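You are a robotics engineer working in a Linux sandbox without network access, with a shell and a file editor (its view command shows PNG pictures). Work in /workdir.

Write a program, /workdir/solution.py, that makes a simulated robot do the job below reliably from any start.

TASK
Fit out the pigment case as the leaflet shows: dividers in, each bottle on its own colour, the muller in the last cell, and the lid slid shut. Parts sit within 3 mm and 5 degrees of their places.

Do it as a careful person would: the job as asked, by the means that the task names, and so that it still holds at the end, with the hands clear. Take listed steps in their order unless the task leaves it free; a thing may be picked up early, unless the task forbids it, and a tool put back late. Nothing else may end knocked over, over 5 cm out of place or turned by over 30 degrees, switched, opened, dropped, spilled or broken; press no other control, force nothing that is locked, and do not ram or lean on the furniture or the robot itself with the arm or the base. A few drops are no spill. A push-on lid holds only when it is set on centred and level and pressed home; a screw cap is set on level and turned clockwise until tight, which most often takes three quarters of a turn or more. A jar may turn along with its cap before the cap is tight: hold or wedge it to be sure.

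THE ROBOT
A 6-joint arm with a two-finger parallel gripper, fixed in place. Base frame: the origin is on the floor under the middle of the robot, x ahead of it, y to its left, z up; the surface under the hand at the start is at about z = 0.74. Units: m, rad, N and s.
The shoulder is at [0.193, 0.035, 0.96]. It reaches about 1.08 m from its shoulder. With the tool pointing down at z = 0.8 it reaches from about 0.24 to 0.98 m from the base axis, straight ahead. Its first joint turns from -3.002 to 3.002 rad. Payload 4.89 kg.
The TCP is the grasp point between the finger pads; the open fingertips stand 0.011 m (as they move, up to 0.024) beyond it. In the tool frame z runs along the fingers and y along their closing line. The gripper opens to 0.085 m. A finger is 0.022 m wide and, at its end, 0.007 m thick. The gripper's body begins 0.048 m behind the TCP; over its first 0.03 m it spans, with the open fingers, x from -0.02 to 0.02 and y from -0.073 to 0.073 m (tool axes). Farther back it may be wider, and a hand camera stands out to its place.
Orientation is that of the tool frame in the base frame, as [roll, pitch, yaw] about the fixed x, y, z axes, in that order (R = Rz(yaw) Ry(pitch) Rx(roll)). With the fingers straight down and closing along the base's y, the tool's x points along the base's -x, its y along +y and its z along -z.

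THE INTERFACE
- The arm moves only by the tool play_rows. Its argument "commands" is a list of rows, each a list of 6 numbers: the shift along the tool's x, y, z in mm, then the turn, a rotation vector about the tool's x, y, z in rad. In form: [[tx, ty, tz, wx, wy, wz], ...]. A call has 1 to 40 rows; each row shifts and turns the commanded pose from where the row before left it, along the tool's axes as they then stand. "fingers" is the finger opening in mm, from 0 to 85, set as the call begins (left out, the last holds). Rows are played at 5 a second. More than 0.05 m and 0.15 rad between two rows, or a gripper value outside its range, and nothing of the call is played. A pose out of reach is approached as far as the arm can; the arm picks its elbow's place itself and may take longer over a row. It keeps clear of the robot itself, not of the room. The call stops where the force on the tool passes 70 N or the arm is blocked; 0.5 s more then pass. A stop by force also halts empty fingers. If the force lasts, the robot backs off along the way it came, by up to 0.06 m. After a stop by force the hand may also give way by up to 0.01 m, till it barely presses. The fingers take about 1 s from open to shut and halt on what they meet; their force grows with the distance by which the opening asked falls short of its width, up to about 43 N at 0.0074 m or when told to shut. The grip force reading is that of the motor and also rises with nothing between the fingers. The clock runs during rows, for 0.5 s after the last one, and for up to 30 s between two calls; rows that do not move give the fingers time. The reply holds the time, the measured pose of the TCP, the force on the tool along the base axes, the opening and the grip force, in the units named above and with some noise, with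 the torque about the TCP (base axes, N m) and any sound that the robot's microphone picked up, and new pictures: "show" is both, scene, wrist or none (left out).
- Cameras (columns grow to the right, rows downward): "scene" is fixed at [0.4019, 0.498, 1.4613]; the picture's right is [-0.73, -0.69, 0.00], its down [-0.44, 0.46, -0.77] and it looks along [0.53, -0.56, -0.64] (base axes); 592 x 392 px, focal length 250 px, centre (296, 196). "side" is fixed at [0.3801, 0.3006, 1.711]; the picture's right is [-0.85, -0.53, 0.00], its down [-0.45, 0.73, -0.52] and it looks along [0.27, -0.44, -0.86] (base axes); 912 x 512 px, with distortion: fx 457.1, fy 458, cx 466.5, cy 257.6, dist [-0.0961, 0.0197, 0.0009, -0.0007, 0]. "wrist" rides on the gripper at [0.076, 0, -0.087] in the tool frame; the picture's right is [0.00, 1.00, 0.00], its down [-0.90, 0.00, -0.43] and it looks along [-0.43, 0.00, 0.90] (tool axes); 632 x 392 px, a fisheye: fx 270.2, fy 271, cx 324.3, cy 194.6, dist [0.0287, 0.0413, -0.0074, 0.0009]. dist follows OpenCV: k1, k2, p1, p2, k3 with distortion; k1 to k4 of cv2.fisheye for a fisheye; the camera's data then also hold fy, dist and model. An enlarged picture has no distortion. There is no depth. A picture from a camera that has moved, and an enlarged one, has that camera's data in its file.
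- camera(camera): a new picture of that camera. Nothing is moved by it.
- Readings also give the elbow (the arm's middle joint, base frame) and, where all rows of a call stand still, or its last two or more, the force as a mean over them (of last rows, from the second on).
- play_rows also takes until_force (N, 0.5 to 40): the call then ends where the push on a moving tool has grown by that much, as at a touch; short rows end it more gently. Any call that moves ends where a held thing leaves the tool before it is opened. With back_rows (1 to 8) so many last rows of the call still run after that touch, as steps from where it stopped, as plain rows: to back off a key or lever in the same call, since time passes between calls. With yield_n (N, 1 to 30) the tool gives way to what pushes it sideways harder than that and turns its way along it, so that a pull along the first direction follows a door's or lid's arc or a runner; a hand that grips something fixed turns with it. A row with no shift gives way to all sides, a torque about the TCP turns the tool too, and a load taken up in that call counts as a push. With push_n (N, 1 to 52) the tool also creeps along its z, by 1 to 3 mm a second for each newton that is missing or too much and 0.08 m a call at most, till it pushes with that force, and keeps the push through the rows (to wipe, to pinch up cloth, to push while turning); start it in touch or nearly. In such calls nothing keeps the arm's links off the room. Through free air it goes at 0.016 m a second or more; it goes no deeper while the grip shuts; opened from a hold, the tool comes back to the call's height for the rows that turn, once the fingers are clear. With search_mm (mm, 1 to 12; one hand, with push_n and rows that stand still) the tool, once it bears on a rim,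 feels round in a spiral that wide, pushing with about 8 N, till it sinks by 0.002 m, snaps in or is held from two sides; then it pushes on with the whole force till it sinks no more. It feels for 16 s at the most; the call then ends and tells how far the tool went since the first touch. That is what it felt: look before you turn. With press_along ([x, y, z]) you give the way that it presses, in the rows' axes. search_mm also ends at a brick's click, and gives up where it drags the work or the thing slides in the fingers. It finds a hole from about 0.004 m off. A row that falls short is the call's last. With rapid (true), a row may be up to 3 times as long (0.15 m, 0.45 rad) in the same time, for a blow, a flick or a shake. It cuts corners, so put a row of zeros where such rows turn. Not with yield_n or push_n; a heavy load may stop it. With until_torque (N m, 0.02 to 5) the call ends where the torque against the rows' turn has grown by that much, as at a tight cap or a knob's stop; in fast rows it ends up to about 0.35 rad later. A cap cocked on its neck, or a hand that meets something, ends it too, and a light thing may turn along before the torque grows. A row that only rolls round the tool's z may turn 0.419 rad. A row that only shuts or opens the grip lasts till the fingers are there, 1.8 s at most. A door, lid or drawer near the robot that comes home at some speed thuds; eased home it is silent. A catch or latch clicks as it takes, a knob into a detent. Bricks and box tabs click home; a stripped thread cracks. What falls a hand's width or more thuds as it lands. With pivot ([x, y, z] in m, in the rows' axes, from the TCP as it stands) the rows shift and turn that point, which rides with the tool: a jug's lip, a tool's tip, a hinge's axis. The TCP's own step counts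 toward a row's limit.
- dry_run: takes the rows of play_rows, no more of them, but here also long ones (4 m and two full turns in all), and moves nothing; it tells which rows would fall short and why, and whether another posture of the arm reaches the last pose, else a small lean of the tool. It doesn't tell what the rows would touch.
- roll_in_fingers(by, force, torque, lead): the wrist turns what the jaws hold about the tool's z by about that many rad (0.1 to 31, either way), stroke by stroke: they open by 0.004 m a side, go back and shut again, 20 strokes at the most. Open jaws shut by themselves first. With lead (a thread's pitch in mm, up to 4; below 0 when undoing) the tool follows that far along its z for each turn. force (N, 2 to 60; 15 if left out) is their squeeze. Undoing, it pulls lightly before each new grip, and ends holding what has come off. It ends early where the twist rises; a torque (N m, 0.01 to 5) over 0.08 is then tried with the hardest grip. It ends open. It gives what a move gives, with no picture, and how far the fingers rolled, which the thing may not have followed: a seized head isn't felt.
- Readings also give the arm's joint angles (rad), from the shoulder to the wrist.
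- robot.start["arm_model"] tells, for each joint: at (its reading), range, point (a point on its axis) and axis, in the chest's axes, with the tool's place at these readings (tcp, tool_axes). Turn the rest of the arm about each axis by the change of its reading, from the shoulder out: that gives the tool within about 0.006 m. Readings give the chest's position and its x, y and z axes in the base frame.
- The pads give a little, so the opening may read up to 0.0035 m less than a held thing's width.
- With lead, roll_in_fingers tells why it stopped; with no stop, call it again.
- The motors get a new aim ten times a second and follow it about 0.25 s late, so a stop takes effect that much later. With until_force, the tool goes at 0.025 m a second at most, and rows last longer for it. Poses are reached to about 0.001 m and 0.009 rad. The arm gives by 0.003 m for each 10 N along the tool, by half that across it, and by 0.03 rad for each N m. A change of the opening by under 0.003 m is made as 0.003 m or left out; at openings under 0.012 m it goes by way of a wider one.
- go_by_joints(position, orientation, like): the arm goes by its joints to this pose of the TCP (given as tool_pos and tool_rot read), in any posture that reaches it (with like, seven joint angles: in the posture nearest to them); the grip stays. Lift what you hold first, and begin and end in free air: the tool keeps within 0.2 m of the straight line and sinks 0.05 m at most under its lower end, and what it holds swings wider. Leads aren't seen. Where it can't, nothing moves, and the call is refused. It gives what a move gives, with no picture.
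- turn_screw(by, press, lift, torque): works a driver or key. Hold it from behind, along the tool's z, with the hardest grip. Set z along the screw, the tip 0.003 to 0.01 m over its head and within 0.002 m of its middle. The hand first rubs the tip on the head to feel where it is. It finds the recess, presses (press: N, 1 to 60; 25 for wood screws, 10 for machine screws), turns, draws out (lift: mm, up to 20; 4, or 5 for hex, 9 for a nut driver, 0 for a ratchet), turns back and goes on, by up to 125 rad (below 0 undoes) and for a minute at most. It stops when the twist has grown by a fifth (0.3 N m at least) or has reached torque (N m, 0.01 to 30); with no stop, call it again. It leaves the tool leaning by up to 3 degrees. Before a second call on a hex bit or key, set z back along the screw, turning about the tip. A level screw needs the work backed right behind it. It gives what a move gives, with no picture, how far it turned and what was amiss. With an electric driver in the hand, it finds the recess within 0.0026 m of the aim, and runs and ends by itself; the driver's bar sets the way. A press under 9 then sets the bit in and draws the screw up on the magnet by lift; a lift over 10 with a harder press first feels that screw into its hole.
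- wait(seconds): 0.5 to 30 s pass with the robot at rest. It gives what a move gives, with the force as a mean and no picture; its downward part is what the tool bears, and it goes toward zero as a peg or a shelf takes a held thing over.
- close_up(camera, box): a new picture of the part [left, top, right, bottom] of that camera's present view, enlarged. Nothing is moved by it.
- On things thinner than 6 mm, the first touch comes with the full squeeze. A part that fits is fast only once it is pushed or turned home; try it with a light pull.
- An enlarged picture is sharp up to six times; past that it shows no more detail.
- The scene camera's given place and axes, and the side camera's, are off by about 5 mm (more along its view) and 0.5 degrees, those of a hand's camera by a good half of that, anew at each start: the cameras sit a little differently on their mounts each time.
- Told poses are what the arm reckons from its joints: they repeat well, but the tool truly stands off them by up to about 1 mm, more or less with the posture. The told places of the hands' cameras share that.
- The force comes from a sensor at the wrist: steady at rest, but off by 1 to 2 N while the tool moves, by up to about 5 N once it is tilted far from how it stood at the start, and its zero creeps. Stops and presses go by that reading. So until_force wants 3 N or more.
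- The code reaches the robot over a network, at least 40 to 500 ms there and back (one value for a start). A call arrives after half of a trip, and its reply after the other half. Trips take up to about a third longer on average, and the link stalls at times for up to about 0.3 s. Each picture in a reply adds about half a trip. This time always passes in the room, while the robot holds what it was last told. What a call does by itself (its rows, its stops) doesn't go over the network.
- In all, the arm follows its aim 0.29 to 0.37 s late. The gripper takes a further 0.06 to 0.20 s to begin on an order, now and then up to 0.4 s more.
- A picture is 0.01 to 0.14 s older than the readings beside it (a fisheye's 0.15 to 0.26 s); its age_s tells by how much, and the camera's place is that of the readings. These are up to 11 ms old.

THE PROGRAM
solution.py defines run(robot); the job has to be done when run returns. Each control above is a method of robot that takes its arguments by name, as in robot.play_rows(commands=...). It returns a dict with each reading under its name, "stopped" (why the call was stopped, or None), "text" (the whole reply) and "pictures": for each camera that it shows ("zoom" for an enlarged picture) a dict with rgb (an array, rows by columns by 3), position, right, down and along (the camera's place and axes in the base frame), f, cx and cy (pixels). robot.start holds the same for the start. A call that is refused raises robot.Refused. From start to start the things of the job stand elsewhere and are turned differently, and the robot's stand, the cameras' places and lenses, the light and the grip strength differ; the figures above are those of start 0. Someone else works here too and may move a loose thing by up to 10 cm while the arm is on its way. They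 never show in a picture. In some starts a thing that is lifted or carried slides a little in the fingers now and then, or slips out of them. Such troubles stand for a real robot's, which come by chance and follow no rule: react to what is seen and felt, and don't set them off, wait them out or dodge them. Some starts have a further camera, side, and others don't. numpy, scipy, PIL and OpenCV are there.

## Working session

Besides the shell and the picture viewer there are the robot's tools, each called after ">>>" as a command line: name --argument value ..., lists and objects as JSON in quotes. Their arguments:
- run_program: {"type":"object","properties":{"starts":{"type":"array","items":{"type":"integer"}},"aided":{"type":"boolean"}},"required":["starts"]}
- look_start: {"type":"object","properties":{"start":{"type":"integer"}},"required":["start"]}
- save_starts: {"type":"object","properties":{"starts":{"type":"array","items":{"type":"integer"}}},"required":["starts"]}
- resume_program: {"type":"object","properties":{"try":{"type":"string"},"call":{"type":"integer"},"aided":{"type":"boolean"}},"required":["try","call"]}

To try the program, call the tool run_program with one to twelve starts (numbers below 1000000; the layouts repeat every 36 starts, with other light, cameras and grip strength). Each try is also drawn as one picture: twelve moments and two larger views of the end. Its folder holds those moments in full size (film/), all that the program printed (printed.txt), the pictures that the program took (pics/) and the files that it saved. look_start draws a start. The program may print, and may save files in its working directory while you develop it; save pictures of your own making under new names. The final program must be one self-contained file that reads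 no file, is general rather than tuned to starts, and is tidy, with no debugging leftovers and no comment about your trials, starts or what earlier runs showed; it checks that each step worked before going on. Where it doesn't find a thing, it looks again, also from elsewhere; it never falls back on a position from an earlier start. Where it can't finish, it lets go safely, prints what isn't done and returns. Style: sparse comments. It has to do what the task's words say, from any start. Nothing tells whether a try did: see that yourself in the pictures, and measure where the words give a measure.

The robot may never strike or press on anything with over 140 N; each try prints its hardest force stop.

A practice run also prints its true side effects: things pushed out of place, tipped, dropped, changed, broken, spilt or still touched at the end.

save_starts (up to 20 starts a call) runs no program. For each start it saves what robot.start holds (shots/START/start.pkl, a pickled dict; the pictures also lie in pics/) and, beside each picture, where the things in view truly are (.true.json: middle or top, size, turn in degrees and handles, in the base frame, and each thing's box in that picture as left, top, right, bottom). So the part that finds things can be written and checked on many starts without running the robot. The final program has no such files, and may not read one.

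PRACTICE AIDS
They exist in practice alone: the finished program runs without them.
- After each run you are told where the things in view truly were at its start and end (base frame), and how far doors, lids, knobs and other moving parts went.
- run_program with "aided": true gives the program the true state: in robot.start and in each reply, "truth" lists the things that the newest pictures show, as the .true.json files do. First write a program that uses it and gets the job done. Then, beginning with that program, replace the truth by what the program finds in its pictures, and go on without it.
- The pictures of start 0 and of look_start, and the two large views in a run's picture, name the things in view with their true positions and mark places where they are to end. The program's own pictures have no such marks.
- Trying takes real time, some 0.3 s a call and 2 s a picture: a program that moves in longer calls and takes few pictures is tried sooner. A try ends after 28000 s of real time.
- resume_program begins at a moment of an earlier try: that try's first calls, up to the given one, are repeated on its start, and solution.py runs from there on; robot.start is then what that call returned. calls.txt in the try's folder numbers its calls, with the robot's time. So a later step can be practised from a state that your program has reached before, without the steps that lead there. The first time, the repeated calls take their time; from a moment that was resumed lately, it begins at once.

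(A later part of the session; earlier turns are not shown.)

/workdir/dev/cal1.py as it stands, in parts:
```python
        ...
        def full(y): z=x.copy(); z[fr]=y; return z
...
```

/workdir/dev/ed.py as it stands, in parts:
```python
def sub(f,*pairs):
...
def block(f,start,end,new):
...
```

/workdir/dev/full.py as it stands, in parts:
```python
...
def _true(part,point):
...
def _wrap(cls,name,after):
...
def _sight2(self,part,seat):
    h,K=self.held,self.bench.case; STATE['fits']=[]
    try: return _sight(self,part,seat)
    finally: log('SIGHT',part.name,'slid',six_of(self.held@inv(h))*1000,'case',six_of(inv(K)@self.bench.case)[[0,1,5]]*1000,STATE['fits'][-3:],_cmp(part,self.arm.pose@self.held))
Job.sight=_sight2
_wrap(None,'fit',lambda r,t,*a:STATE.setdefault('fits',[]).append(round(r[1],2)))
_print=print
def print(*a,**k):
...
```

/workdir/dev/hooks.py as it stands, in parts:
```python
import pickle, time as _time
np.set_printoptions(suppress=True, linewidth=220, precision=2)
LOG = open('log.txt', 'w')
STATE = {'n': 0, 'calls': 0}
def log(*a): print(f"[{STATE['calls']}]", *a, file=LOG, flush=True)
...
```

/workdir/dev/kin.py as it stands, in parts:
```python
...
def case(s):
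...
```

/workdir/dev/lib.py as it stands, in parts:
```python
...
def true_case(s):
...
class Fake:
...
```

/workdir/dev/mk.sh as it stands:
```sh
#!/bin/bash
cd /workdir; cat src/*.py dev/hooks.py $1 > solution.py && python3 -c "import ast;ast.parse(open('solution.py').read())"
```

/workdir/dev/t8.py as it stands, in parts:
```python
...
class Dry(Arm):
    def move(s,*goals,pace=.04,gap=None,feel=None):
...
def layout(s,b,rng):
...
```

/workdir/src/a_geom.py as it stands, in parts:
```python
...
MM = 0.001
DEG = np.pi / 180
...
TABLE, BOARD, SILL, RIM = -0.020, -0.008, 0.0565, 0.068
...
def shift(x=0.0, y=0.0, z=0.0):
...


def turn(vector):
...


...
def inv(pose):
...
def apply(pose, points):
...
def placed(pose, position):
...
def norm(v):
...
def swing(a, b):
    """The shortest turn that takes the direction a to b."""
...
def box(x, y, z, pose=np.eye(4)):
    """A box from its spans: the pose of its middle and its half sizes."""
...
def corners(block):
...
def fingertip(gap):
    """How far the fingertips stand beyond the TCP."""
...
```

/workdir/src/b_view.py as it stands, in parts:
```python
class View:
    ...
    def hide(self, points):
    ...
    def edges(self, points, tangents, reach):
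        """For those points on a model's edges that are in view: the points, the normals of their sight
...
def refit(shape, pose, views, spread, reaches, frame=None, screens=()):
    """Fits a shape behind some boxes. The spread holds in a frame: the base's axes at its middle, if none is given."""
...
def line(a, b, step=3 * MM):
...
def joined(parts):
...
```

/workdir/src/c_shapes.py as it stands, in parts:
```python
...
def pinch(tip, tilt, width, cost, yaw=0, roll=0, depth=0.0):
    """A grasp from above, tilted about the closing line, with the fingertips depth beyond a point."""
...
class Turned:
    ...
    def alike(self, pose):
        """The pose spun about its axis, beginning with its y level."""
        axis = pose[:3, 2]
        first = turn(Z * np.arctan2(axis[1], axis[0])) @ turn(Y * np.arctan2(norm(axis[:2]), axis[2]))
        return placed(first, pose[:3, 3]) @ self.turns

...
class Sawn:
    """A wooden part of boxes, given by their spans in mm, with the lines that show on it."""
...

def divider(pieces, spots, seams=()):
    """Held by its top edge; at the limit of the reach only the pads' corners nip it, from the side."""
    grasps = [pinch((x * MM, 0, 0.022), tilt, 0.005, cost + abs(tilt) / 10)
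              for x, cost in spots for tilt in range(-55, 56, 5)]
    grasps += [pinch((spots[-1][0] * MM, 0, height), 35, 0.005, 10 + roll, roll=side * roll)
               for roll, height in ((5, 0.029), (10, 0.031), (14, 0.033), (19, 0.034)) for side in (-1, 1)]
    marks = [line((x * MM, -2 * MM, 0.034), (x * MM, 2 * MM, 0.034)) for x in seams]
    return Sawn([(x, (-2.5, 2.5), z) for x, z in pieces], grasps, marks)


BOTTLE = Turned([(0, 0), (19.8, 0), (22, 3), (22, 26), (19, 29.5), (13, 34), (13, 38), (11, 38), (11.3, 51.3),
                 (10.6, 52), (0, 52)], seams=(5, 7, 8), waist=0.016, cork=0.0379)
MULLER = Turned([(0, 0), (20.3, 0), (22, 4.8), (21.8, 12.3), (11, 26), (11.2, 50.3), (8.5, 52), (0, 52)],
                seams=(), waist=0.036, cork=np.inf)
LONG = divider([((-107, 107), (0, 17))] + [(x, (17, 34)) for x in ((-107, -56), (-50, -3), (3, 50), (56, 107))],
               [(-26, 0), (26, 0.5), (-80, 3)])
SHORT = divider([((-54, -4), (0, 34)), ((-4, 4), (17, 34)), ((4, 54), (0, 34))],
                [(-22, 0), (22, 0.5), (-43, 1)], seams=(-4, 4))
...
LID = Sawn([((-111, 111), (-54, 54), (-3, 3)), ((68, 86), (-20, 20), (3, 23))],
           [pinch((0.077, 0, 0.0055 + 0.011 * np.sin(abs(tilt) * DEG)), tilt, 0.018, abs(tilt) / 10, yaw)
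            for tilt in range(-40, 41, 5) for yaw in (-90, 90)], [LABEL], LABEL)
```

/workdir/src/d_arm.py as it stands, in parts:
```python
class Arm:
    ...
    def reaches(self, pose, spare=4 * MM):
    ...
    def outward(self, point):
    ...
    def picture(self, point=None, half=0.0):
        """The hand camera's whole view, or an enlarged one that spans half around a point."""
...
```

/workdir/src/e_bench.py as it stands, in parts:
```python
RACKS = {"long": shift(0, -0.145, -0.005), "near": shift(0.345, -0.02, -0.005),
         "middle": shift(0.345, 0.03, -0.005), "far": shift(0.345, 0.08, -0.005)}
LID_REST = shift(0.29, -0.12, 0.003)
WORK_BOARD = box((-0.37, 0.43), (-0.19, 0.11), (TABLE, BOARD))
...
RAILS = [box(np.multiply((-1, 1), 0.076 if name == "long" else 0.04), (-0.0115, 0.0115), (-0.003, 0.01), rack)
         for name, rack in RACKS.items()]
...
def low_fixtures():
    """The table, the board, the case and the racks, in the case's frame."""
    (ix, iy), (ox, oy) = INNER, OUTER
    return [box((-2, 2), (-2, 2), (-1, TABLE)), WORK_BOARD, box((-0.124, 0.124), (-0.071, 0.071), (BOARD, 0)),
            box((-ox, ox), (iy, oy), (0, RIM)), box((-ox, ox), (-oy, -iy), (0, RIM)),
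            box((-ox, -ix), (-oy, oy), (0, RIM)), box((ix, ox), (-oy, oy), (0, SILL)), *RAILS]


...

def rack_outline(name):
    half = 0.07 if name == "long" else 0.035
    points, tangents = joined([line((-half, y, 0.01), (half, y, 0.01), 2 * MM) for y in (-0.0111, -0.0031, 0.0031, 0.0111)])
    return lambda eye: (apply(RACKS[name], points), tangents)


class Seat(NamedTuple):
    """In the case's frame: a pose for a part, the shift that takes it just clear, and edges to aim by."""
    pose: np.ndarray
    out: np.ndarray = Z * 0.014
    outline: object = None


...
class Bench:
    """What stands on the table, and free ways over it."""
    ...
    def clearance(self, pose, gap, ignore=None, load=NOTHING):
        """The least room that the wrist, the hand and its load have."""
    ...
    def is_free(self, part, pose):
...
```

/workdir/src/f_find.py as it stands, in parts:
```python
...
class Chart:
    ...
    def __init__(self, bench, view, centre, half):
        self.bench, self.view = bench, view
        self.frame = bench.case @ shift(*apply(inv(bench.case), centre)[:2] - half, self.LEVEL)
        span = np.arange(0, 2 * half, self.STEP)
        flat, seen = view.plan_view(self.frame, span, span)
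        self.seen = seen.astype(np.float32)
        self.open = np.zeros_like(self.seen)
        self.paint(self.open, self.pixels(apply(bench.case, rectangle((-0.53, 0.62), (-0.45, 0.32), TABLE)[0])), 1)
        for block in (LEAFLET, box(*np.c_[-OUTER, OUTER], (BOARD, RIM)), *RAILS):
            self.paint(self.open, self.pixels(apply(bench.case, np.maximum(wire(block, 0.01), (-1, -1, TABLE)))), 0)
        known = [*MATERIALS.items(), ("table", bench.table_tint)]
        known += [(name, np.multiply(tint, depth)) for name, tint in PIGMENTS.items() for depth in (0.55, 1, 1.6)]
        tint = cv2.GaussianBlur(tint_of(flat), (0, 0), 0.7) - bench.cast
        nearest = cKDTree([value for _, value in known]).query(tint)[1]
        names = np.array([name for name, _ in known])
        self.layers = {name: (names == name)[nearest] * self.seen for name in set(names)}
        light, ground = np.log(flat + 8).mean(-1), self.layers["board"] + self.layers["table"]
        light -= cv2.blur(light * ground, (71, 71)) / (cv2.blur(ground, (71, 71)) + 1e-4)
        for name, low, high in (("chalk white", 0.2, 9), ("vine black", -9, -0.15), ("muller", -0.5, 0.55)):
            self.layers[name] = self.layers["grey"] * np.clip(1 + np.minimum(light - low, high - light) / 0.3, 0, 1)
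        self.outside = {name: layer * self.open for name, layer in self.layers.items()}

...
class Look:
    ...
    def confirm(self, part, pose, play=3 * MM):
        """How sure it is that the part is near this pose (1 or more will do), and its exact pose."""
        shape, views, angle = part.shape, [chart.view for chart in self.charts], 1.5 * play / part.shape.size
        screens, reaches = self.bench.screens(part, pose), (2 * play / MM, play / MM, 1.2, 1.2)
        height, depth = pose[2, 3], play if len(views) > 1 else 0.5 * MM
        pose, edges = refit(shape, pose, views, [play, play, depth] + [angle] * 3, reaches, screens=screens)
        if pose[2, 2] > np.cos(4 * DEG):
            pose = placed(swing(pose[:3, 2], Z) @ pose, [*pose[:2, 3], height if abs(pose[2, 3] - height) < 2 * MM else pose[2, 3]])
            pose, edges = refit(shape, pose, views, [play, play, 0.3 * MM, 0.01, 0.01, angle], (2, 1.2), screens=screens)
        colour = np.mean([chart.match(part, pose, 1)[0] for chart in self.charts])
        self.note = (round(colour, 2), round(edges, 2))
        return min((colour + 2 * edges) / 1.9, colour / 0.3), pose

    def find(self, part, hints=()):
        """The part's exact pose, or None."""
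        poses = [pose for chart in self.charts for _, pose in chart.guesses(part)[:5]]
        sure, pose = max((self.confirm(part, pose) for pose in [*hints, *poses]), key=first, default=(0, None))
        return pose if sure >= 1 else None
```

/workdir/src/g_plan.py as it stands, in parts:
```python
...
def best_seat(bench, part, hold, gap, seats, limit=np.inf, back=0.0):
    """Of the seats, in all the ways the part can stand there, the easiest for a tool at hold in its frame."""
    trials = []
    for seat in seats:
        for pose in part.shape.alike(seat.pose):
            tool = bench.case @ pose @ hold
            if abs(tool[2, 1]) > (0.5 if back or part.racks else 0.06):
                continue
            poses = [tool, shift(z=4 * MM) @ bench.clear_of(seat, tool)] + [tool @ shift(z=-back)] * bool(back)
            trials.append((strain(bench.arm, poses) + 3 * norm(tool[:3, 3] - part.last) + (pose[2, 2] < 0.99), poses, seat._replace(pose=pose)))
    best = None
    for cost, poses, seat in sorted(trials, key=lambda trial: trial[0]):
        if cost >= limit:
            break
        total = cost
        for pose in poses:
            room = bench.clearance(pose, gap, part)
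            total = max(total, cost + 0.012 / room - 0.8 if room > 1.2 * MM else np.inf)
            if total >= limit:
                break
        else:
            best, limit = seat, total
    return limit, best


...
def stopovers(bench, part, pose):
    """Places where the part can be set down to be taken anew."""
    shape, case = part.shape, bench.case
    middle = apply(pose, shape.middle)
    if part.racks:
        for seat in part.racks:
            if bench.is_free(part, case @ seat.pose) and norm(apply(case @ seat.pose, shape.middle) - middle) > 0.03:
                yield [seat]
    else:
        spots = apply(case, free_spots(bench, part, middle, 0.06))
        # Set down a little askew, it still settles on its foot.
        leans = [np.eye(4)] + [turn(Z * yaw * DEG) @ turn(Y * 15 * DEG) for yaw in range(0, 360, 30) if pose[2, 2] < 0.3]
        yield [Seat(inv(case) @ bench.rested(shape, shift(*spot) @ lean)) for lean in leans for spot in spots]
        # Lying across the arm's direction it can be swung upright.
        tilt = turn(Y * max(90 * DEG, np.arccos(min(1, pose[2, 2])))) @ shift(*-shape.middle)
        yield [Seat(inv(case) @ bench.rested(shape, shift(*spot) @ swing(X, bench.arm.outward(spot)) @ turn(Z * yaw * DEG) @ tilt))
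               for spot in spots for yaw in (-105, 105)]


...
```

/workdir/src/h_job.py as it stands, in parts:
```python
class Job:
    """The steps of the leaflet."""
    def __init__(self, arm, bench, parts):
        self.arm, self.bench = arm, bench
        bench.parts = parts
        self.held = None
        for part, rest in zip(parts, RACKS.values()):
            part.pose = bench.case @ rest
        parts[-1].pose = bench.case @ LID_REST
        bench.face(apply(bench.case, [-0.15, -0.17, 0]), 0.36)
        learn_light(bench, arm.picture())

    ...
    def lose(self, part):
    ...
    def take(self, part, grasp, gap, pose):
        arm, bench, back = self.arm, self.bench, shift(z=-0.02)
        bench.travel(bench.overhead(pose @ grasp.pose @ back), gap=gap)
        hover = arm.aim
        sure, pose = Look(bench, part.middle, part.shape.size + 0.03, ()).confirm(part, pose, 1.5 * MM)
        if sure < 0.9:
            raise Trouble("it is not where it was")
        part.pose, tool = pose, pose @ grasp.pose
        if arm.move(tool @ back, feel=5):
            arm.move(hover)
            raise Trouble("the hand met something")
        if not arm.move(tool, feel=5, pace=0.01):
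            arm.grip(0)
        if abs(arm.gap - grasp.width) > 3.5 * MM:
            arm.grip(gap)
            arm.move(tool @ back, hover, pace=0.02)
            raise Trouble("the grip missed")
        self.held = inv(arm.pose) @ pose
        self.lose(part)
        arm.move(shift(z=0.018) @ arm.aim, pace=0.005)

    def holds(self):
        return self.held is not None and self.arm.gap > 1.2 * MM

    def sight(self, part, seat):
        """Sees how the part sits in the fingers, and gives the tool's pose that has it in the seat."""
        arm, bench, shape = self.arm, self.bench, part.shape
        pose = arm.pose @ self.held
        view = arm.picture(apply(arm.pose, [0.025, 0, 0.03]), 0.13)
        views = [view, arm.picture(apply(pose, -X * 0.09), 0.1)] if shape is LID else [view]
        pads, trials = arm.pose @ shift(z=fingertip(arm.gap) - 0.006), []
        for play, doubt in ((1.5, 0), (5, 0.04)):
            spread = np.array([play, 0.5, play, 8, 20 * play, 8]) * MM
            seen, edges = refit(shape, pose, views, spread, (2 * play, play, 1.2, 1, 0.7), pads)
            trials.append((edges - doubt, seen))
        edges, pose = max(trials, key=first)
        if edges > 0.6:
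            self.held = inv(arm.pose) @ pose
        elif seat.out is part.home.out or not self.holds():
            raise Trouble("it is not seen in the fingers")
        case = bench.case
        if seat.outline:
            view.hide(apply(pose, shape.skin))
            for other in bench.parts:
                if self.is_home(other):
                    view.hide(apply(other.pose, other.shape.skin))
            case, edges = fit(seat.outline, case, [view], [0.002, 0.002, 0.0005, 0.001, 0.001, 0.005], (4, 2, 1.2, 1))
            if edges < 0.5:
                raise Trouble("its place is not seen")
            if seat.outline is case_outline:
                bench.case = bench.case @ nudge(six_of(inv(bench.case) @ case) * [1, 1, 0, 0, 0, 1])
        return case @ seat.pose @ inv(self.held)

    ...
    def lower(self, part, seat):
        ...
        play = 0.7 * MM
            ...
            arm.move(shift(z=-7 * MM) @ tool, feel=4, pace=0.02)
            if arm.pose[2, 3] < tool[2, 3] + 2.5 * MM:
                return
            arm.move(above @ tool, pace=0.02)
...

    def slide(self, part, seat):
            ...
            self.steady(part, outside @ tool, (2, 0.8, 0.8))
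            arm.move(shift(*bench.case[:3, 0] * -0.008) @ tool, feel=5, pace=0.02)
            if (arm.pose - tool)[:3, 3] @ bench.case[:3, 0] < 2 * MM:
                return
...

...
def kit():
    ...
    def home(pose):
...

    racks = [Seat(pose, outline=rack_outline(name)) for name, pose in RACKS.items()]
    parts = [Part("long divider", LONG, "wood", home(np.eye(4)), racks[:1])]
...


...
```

```bash
cd /workdir && cat > /tmp/e.py <<'E'
exec(open('dev/ed.py').read())
block('src/e_bench.py','RAILS =','NOTHING','''RAILS = [box((-half, half), (-0.0121, 0.0121), (-0.003, 0.009), rack)
         for rack, half in zip(RACKS, (0.07, 0.04, 0.04, 0.04))]
BATTENS = [box((x - 0.004, x + 0.004), (-0.045, 0.045), (-0.011, -0.003), LID_REST) for x in (-0.07, 0.07)]
''')
block('src/e_bench.py','RACKS =','LID_REST','''RACKS = [shift(0, -0.145, -0.005)] + [shift(0.345, y, -0.005) for y in (-0.02, 0.03, 0.08)]
''')
block('src/e_bench.py','def rack_outline','class Seat','''def rack_outline(rails):
    pose, (x, y, z) = rails
    points, tangents = joined([line((-x, side, z), (x, side, z), 2 * MM) for side in (-y, -0.0031, 0.0031, y)])
    return lambda eye: (apply(pose, points), tangents)


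''')
sub('src/e_bench.py','(0, SILL)), *RAILS]','(0, SILL)), *RAILS, *BATTENS]')
sub('src/f_find.py','(BOARD, RIM)), *RAILS):','(BOARD, RIM)), *RAILS, *BATTENS):',
'''            pose, edges = refit(shape, pose, views, [play, play, 0.3 * MM, 0.01, 0.01, angle], (2, 1.2), screens=screens)
''','''            pose, _ = refit(shape, pose, views, [play, play, 0.3 * MM, 1e-5, 1e-5, angle], (3, 1.2), screens=screens)
''','''        poses = [pose for chart in''','''        bench = self.bench
        alike = [apply(bench.case, corners((where, half + MM))) for where, half in RAILS + BATTENS]
        alike += [apply(other.pose, other.shape.skin) for other in bench.parts if other.paint == "wood" and other.pose is not None]
        for chart, points in itertools.product(self.charts, alike if part.paint == "wood" else []):
            chart.view.hide(points)
        poses = [pose for chart in''')
block('src/c_shapes.py','def divider(','BOTTLE =','''def divider(pieces, spots, seams=()):
    """Held by its faces. At the limit of the reach only the pads' corners nip it, from the side;
    lying flat, it is held by its edges."""
    grasps = [pinch((x * MM, 0, 0.022), tilt, 0.005, cost + abs(tilt) / 10)
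              for x, cost in spots for tilt in range(-55, 56, 5)]
    grasps += [pinch((spots[-1][0] * MM, 0, height), 35, 0.005, 10 + roll, roll=side * roll)
               for roll, height in ((5, 0.029), (10, 0.031), (14, 0.033), (19, 0.034)) for side in (-1, 1)]
    for (x, cost), tilt in itertools.product(spots, (-55, -45, -30, 0, 30, 45, 55)):
        by_edges = pinch((x * MM, 0, 0.011 * np.sin(abs(tilt) * DEG) - 1.8 * MM), tilt, 0.034, cost + 8)
        by_foot = pinch((x * MM, 0, 0.005), tilt, 0.005, cost + 8)
        grasps += [grasp._replace(pose=shift(z=0.017) @ turn(X * roll * DEG) @ grasp.pose)
                   for grasp, roll in ((by_edges, -90), (by_edges, 90), (by_foot, 180))]
    marks = [line((x * MM, -2 * MM, 0.034), (x * MM, 2 * MM, 0.034)) for x in seams]
    return Sawn([(x, (-2.5, 2.5), z) for x, z in pieces], grasps, marks)


''')
sub('src/c_shapes.py','first = turn(Z','level = turn(Z','placed(first,','placed(level,')
block('src/g_plan.py','    if part.racks:\n        for seat','    else:\n        spots','''    if part.racks:
        free = [seat for seat in part.racks if bench.is_free(part, case @ seat.pose)]
        yield from ([seat] for seat in free if pose[2, 2] < 0.99 or norm(apply(case @ seat.pose, shape.middle) - middle) > 0.03)
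        # Stood on end in a rack, a divider that lay flat can be taken by its faces.
        on_end = [shift(z=shape.skin[:, 0].max()) @ turn(Y * side * 90 * DEG) @ shift(*-shape.middle) for side in (-1, 1)]
        yield [seat._replace(pose=seat.pose @ way) for seat in free for way in on_end if shape is not LID
               and (case @ seat.pose @ way)[:3, 2] @ bench.arm.outward((case @ seat.pose)[:3, 3]) < 0.3]
''')
sub('src/g_plan.py','(0.5 if back or','(0.72 if back or')
sub('src/h_job.py','zip(parts, RACKS.values())','zip(parts, RACKS)','rack_outline(name)) for name, pose in RACKS.items()]','rack_outline(rails)) for pose, rails in zip(RACKS, RAILS)]',
'''        self.held = inv(arm.pose) @ pose
        self.lose(part)
''','''        self.held = inv(arm.pose) @ pose
        if grasp.width < 0.01:
            pads, normal = shift(z=fingertip(grasp.width)), self.held[:3, 1]
            self.held = pads @ swing(normal, Y * np.sign(normal[1])) @ inv(pads) @ self.held
        self.lose(part)
''','''        views = [view, arm.picture(apply(pose, -X * 0.09), 0.1)] if shape is LID else [view]
''','''        aims = {LID: [(-X * 0.09, 0.1)], SHORT: [(shape.middle, 0.075)]}.get(shape, [])
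        views = [view] + [arm.picture(apply(pose, point), half) for point, half in aims]
''','''((1.5, 0), (5, 0.04))''','''((0.4, 0), (2, 0.03), (5, 0.05))''','(2 * play, play, 1.2, 1, 0.7)','(1.2 + 2 * play, 1 + play / 2, 1, 0.7)',
'''            if arm.pose[2, 3] < tool[2, 3] + 2.5 * MM:
''','''            if part.racks and 2.5 * MM < arm.pose[2, 3] - tool[2, 3] < 0.016:
                arm.move(shift(z=-0.01) @ tool, feel=10, pace=0.003)
            if arm.pose[2, 3] - tool[2, 3] < (2.5 * MM if seat.outline else 0.012):
''','''            arm.move(shift(*bench.case[:3, 0] * -0.008) @ tool, feel=5, pace=0.02)
''','''            if not arm.move(shift(*bench.case[:3, 0] * 0.004) @ tool, feel=5, pace=0.02):
                arm.move(shift(*bench.case[:3, 0] * -0.004) @ tool, feel=4, pace=MM)
''')
sub('dev/full.py','_print=print','''_ji=Job.__init__
def _ji2(s,*a): STATE['job']=s; _ji(s,*a)
Job.__init__=_ji2
def _inhand(part):
    j=STATE['job']; m=apply(j.arm.pose@j.held,part.shape.middle); t=_true(part,m)
    return apply(inv(j.arm.pose),t['centre'])*1000 if t else None
_wrap(Job,'take',lambda r,t,s,p,*a:log('HELD',p.name,apply(s.held,p.shape.middle)*1000,'true',_inhand(p)))
_print=print''',"STATE['fits'][-3:],","STATE['fits'][-4:],'true',_inhand(part),")
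sub('dev/hooks.py','precision=2','precision=1')
sub('src/f_find.py','(round(colour, 2), round(edges, 2))','(round(float(colour), 2), round(edges, 2))')
sub('dev/t8.py','RACKS.values()','RACKS')
E
python3 /tmp/e.py && dev/mk.sh dev/full.py
```

```text
(no output)
```

>>> run_program --starts '[38,65,50]' --aided true

```text
start 38: the program ran to its end; ended at 834 s after 382 calls; force stops 0; side effects: none; picture: runs/020_start38/film.png
truly, at the start (base frame, m): long divider middle [0.704, -0.27, 0.772], turned -90.0 degrees; short divider middle [0.929, -0.615, 0.772], turned -90.0 degrees; short divider middle [0.879, -0.615, 0.772], turned -90.0 degrees; short divider middle [0.829, -0.615, 0.772], turned -90.0 degrees; ultramarine bottle middle [0.636, -0.313, 0.771], turned 102.0 degrees; malachite bottle middle [0.733, -0.094, 0.778], turned -77.0 degrees; yellow ochre bottle middle [0.608, -0.14, 0.761], turned 87.0 degrees; cinnabar bottle middle [0.642, 0.117, 0.771], turned 73.0 degrees; vine black bottle middle [0.924, 0.093, 0.778], turned 152.0 degrees; chalk white bottle middle [0.766, 0.092, 0.778], turned 110.0 degrees; violet earth bottle middle [0.954, -0.024, 0.778], turned 104.0 degrees; stone muller middle [0.845, 0.051, 0.778], turned 111.0 degrees; sliding lid middle [0.729, -0.56, 0.773], turned -90.0 degrees; pigment case work board middle [0.809, -0.3, 0.752], turned -90.0 degrees; pigment case middle [0.849, -0.27, 0.79], turned -90.0 degrees
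truly, at the end (base frame, m): long divider middle [0.849, -0.27, 0.777], turned -90.0 degrees; short divider middle [0.679, -0.275, 0.761], turned -90.0 degrees; short divider middle [0.849, -0.27, 0.777], turned 180.0 degrees; short divider middle [0.85, -0.217, 0.777], turned 180.0 degrees; ultramarine bottle middle [0.636, -0.313, 0.771], turned 102.0 degrees; malachite bottle middle [0.733, -0.094, 0.778], turned -77.0 degrees; yellow ochre bottle middle [0.608, -0.14, 0.761], turned 87.0 degrees; cinnabar bottle middle [0.642, 0.117, 0.771], turned 73.0 degrees; vine black bottle middle [0.924, 0.093, 0.778], turned 152.0 degrees; chalk white bottle middle [0.766, 0.092, 0.778], turned 110.0 degrees; violet earth bottle middle [0.954, -0.024, 0.778], turned 104.0 degrees; stone muller middle [0.845, 0.051, 0.778], turned 111.0 degrees; sliding lid middle [0.729, -0.56, 0.773], turned -90.0 degrees; pigment case middle [0.849, -0.27, 0.79], turned -90.0 degrees; pigment case work board middle [0.809, -0.3, 0.752], turned -90.0 degrees; pigment case leaflet middle [1.069, -0.3, 0.873], turned -90.0 degrees
long divider: stopped in row 6: the held thing left the tool; the commanded pose is now the measured one
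short divider: the grip missed
short divider: the grip missed
short divider: the grip missed
short divider: the grip missed
short divider: the grip missed
short divider: the grip missed
short divider: the grip missed
short divider: the grip missed
short divider: the grip missed
not done: short divider

start 65: the program ran to its end; ended at 736 s after 317 calls; force stops 0; side effects: none; picture: runs/020_start65/film.png
truly, at the start (base frame, m): long divider middle [0.754, -0.07, 0.772], turned -90.0 degrees; short divider middle [0.979, -0.415, 0.772], turned -90.0 degrees; short divider middle [0.929, -0.415, 0.772], turned -90.0 degrees; short divider middle [0.879, -0.415, 0.772], turned -90.0 degrees; ultramarine bottle middle [0.849, 0.205, 0.778], turned 60.0 degrees; malachite bottle middle [0.959, 0.11, 0.778], turned -90.0 degrees; yellow ochre bottle middle [0.869, 0.321, 0.771], turned 65.0 degrees; cinnabar bottle middle [0.655, -0.149, 0.761], turned -99.0 degrees; vine black bottle middle [0.952, 0.288, 0.778], turned 37.0 degrees; chalk white bottle middle [0.78, 0.287, 0.778], turned 151.0 degrees; violet earth bottle middle [0.95, 0.199, 0.778], turned 3.0 degrees; stone muller middle [0.688, 0.197, 0.772], turned 74.0 degrees; sliding lid middle [0.779, -0.36, 0.773], turned -90.0 degrees
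truly, at the end (base frame, m): long divider middle [0.9, -0.069, 0.777], turned -90.0 degrees; short divider middle [0.9, -0.122, 0.777], turned 0.0 degrees; short divider middle [0.899, -0.069, 0.777], turned 180.0 degrees; short divider middle [0.899, -0.016, 0.777], turned 180.0 degrees; ultramarine bottle middle [0.926, 0.011, 0.786], turned 100.0 degrees; malachite bottle middle [0.926, -0.043, 0.786], turned -81.0 degrees; yellow ochre bottle middle [0.926, -0.096, 0.786], turned 6.0 degrees; cinnabar bottle middle [0.926, -0.149, 0.786], turned 126.0 degrees; vine black bottle middle [0.873, 0.011, 0.786], turned 165.0 degrees; chalk white bottle middle [0.873, -0.043, 0.786], turned 141.0 degrees; violet earth bottle middle [0.874, -0.096, 0.786], turned 7.0 degrees; stone muller middle [0.873, -0.149, 0.786], turned 118.0 degrees; sliding lid middle [0.899, -0.073, 0.829], turned -90.0 degrees; pigment case middle [0.899, -0.069, 0.79], turned -90.0 degrees; pigment case work board middle [0.859, -0.1, 0.752], turned -90.0 degrees; pigment case leaflet middle [1.119, -0.1, 0.873], turned -90.0 degrees

start 50: the program ran to its end; ended at 491 s after 211 calls; force stops 0; side effects: none; picture: runs/020_start50/film.png
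truly, at the start (base frame, m): long divider middle [0.704, -0.27, 0.772], turned -90.0 degrees; short divider middle [0.929, -0.615, 0.772], turned -90.0 degrees; short divider middle [0.879, -0.615, 0.772], turned -90.0 degrees; short divider middle [0.829, -0.615, 0.772], turned -90.0 degrees; ultramarine bottle middle [0.686, -0.094, 0.778], turned 155.0 degrees; malachite bottle middle [0.807, 0.089, 0.778], turned -178.0 degrees; yellow ochre bottle middle [0.609, 0.072, 0.761], turned 93.0 degrees; cinnabar bottle middle [0.596, -0.179, 0.76], turned -98.0 degrees; vine black bottle middle [0.881, 0.042, 0.778], turned 163.0 degrees; chalk white bottle middle [0.77, -0.092, 0.778], turned 37.0 degrees; violet earth bottle middle [0.882, -0.03, 0.778], turned 98.0 degrees; stone muller middle [0.782, -0.018, 0.778], turned -113.0 degrees; sliding lid middle [0.729, -0.56, 0.773], turned -90.0 degrees
truly, at the end (base frame, m): long divider middle [0.849, -0.269, 0.777], turned -90.0 degrees; short divider middle [0.931, -0.627, 0.772], turned -90.0 degrees; short divider middle [0.849, -0.269, 0.777], turned 0.0 degrees; short divider middle [0.849, -0.217, 0.777], turned 0.0 degrees; ultramarine bottle middle [0.686, -0.094, 0.778], turned 155.0 degrees; malachite bottle middle [0.807, 0.089, 0.778], turned -178.0 degrees; yellow ochre bottle middle [0.609, 0.072, 0.761], turned 93.0 degrees; cinnabar bottle middle [0.596, -0.179, 0.76], turned -98.0 degrees; vine black bottle middle [0.881, 0.042, 0.778], turned 163.0 degrees; chalk white bottle middle [0.77, -0.092, 0.778], turned 37.0 degrees; violet earth bottle middle [0.882, -0.03, 0.778], turned 98.0 degrees; stone muller middle [0.782, -0.018, 0.778], turned -113.0 degrees; sliding lid middle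 [0.729, -0.56, 0.773], turned -90.0 degrees; pigment case leaflet middle [1.069, -0.3, 0.873], turned -90.0 degrees; pigment case middle [0.849, -0.27, 0.79], turned -90.0 degrees; pigment case work board middle [0.809, -0.3, 0.752], turned -90.0 degrees
short divider: stopped in row 5: the held thing left the tool; the commanded pose is now the measured one
short divider: no way to take it
short divider: no way to take it
short divider: no way to take it
short divider: no way to take it
short divider: no way to take it
short divider: no way to take it
short divider: no way to take it
short divider: no way to take it
short divider: no way to take it
not done: short divider
```

```bash
cd /workdir && grep -E 'PLAN|HELD|SIGHT|PRINT|FIND (short|long)' runs/020_start38/log.txt | head -40 | sed 's/ divider//' | cut -c1-200; echo; grep -B9 -A0 'PRINT short divider: stopped' runs/020_start50/log.txt | grep -v view | cut -c1-170; grep 'FIND short' runs/020_start50/log.txt | tail -1
```

```text
[60] FIND long at [   0.1 -144.4    9.6] tilt 0.0 ERR [ 0.6  0.6 -2.4] ttilt 0 4.0s
[60] PLAN long w 0.005 cost 0.0 rel tilt 0 pick tilt 0 to [0. 0. 0.] 0 0.7s
[66] PRINT long: stopped in row 6: the held thing left the tool; the commanded pose is now the measured one
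[72] FIND long at [   2.4 -145.1   11.4] tilt 0.0 ERR [-0.1  0.4 -0.5] ttilt 0 2.8s
[72] PLAN long w 0.005 cost 0.0 rel tilt 0 pick tilt 0 to [0. 0. 0.] 0 0.5s
[78] HELD long [25.7  0.  28.6] true [25.1 -0.3 28. ]
[80] SIGHT long slid [ 0.1 -0.2  0.3 -0.4  0.1  1.1] case [-0.2  0.1 -0. ] [0.9, 0.9, 0.9, 0.88] true [26.   0.1 27.8] at [-0.1 -0.3 98.8] tilt 0.0 ERR [-0.3 -0.2 -1.2] ttilt 0
[90] FIND short at [345.  -19.4  11.6] tilt 0.0 ERR [ 0.2  0.7 -0.4] ttilt 0 2.8s
[90] PLAN short w 0.005 cost 2.5 rel tilt 15 pick tilt 15 to [   0. -145.   -5.] 0 0.5s
[96] HELD short [39.9 -0.2 40.4] true [40.8  0.1 40.6]
[100] SIGHT short slid [ 0.7  0.1  0.2  1.3  0.2 -0. ] case [0. 0. 0.] [0.95, 0.96, 0.96, 1.0] true [40.5  0.1 40.3] at [  -0.3 -145.3   34.7] tilt 0.2 ERR [-0.2  0.3 -0.3] ttilt 0
[112] FIND short at [   0.4 -145.7   11.5] tilt 0.0 ERR [-0.6  0.5 -0.4] ttilt 0 1.9s
[112] PLAN short w 0.005 cost 0.0 rel tilt 0 pick tilt 0 to [-53.   0.   0.] 0 0.7s
[118] HELD short [22.4 -0.1 28.3] true [21.6 -0.4 28.3]
[121] SIGHT short slid [-0.   0.1 -1.8  3.   1.   0.7] case [ 0.2 -0.3 -0.4] [0.9, 0.94, 0.95, 0.99] true [22.3  0.1 27.5] at [-53.3   1.   99.9] tilt 0.5 ERR [-0.1 -0.2  0.9] ttilt 1
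[133] FIND short at [344.7  30.9  11.9] tilt 0.0 ERR [ 0.1  0.8 -0.1] ttilt 0 2.5s
[133] PLAN short w 0.005 cost 5.0 rel tilt 40 pick tilt 40 to [   0. -145.   -5.] 0 0.1s
[139] HELD short [29.4 -0.3 55.5] true [30.6  0.3 55.8]
[143] SIGHT short slid [ -1.1  -0.    7.7   9.4 -10.3  11.9] case [0. 0. 0.] [0.85, 0.92, 0.95, 0.92] true [29.   0.1 57.9] at [  -3.  -145.4   28.9] tilt 1.1 ERR [-0.6  2.7 -5.1] ttilt 2
[153] FIND short at [   3.4 -144.8   12. ] tilt 0.0 ERR [-1.   0.4  0. ] ttilt 0 2.2s
[153] PLAN short w 0.005 cost 0.0 rel tilt 0 pick tilt 0 to [0. 0. 0.] 0 0.7s
[159] HELD short [22.6  0.3 28.5] true [22.  -0.3 29. ]
[162] SIGHT short slid [-0.2 -0.4  0.   0.5  1.3  0.4] case [-0.1  0.2 -0.4] [0.92, 0.92, 0.9, 0.97] true [22.4 -0.3 28.9] at [ 0.5 -0.1 98.3] tilt 0.2 ERR [-0.   0.1  0.3] ttilt 0
[174] FIND short at [344.7  80.4  11.9] tilt 0.0 ERR [-0.3  0.8 -0.1] ttilt 0 2.2s
[174] PLAN short w 0.005 cost 29 rel tilt 39 pick tilt 39 to [   0. -145.   -5.] 0 0.0s
[180] HELD short [25.7 -0.3 63. ] true [24.1  6.5 64.7]
[183] SIGHT short slid [ -0.3   0.1   1.7 -14.4 -34.7  15.8] case [0. 0. 0.] [0.74, 0.95, 0.95, 0.63] true [23.9  6.  64.8] at [  -0.2 -146.1   33. ] tilt 2.0 ERR [ 4.9  0.2 -0.9] ttilt 20
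[193] SIGHT short slid [ 0.1 -0.2  0.1 -2.6 -6.1 -1.5] case [0. 0. 0.] [0.96, 0.95, 0.95, 0.72] true [23.3  5.4 65.3] at [  -0.2 -144.6   28.3] tilt 0.3 ERR [ 4.4  0.1 -0.6] ttilt 19
[202] FIND short None 2.1s
[208] FIND short None 2.2s
[214] FIND short at [  -1.9 -141.3   11.9] tilt 0.0 ERR [28.7  7.8 11. ] ttilt 63 2.0s
[214] PLAN short w 0.005 cost 0.0 rel tilt 0 pick tilt 0 to [53.  0.  0.] 0 0.5s
[221] PRINT short: the grip missed
[225] FIND short at [   1.1 -141.2   12. ] tilt 0.0 ERR [28.8  4.8 11. ] ttilt 63 2.1s
[225] PLAN short w 0.005 cost 0.0 rel tilt 0 pick tilt 0 to [53.  0.  0.] 0 0.5s
[232] PRINT short: the grip missed
[236] FIND short at [  -1.2 -141.3   12. ] tilt 0.0 ERR [28.7  7.2 11. ] ttilt 63 1.8s
[236] PLAN short w 0.005 cost 0.0 rel tilt 0 pick tilt 0 to [53.  0.  0.] 0 0.5s
[243] PRINT short: the grip missed
[247] FIND short at [  -1.5 -141.2   11.8] tilt 0.0 ERR [28.8  7.4 10.8] ttilt 63 2.2s

[162] FIND short divider at [344.9  80.3  11.7] tilt 0.0 ERR [-0.1  0.5 -0. ] ttilt 0 2.4s
[162] PLAN short divider w 0.005 cost 29 rel tilt 39 pick tilt 39 to [   0. -145.   -5.] 0 0.1s
[163]    . play_rows 18 {'fingers': 23.0} [0.9181, -0.5459, 0.8793] F [0.66, -1.87, 0.96] T [0.23, 0.13, -0.01] g 0.0228 0.0 
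[164]   confirm1 short divider 1.49 (0.89, 0.97) at [344.   80.9  11.7] tilt 0.0 ERR [ 0.5  1.4 -0. ] ttilt 0
[165]    . play_rows 8 {'until_force': 5} [0.9182, -0.5456, 0.823] F [0.86, -2.2, 1.33] T [0.31, 0.17, -0.02] g 0.0228 0.0 
[166]    . play_rows 4 {'until_force': 5} [0.9234, -0.5566, 0.8074] F [-0.09, -2.04, 1.3] T [0.27, 0.05, 0.05] g 0.0228 0.0 
[167]    . play_rows 4 {'fingers': 0.0} [0.9229, -0.5566, 0.8076] F [-1.61, -1.96, 1.56] T [0.26, 0.16, 0.09] g 0.006 23.6 
[168]    . play_rows 6 {} [0.9238, -0.5563, 0.8252] F [-0.1, -2.2, 1.3] T [0.28, 0.03, 0.04] g 0.0 20.0 ['stopped in row 5: the held thing left the tool; the commanded po
[168] PRINT short divider: stopped in row 5: the held thing left the tool; the commanded pose is now the measured one
[210] FIND short divider at [357.2  83.3  13.6] tilt 0.0 ERR [0.8 0.3 1.9] ttilt 9 1.4s
```

```bash
cd /workdir && cat > /tmp/q.py <<'E'
exec(open('dev/t8.py').read().split("if __name__")[0])
print(sorted({tuple(np.round(true_case(s)[:2,3],2).tolist()) for s in range(36)}))
for s in (2,29):
  arm=Dry(Fake(s)); b=Bench(arm,true_case(s)); parts=layout(s,b,np.random.default_rng(s))
  for p in parts[:3]: p.pose=b.case@p.home.pose
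  p=parts[3]
  for d in (0,.02,.035,.05,.065):
    out=[]
    for tilt in (25,35,45,55):
      for psi in range(0,50):
        tool=p.pose@shift(-d)@pinch((-.044,0,.022),tilt,.005,0,yaw=psi).pose
        if arm.reaches(tool,.002) and arm.reaches(shift(z=.018)@tool,.002): out.append((tilt,psi,round(float(b.clearance(tool,.023,p))*1000))); break
    print(s,d,out)
E
python3 /tmp/q.py
```

```text
[(0.48, -0.58), (0.52, -0.61), (0.54, 0.44), (0.65, 0.55), (0.7, -0.22), (0.7, -0.17), (0.7, -0.12), (0.75, -0.27), (0.75, -0.22), (0.75, -0.17), (0.8, -0.22), (0.8, -0.17), (0.8, -0.12), (0.85, -0.27), (0.85, -0.17), (0.85, -0.12), (0.9, -0.07)]
2 0 [(35, 28, 10), (45, 18, 0), (55, 16, -44)]
2 0.02 [(35, 21, 19), (45, 14, 4), (55, 12, -43)]
2 0.035 [(35, 17, 19), (45, 11, 6), (55, 10, -41)]
2 0.05 [(25, 31, 20), (35, 13, 19), (45, 8, 8), (55, 7, -37)]
2 0.065 [(25, 25, 20), (35, 10, 19), (45, 5, 5), (55, 5, -33)]
29 0 [(25, 21, 12), (35, 11, 12), (45, 8, 11), (55, 7, -25)]
29 0.02 [(25, 18, 20), (35, 9, 19), (45, 6, 12), (55, 6, -22)]
29 0.035 [(25, 15, 20), (35, 7, 18), (45, 5, 11), (55, 5, -19)]
29 0.05 [(25, 13, 20), (35, 6, 17), (45, 4, 6), (55, 4, -15)]
29 0.065 [(25, 11, 20), (35, 5, 16), (45, 3, 2), (55, 3, -11)]
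```

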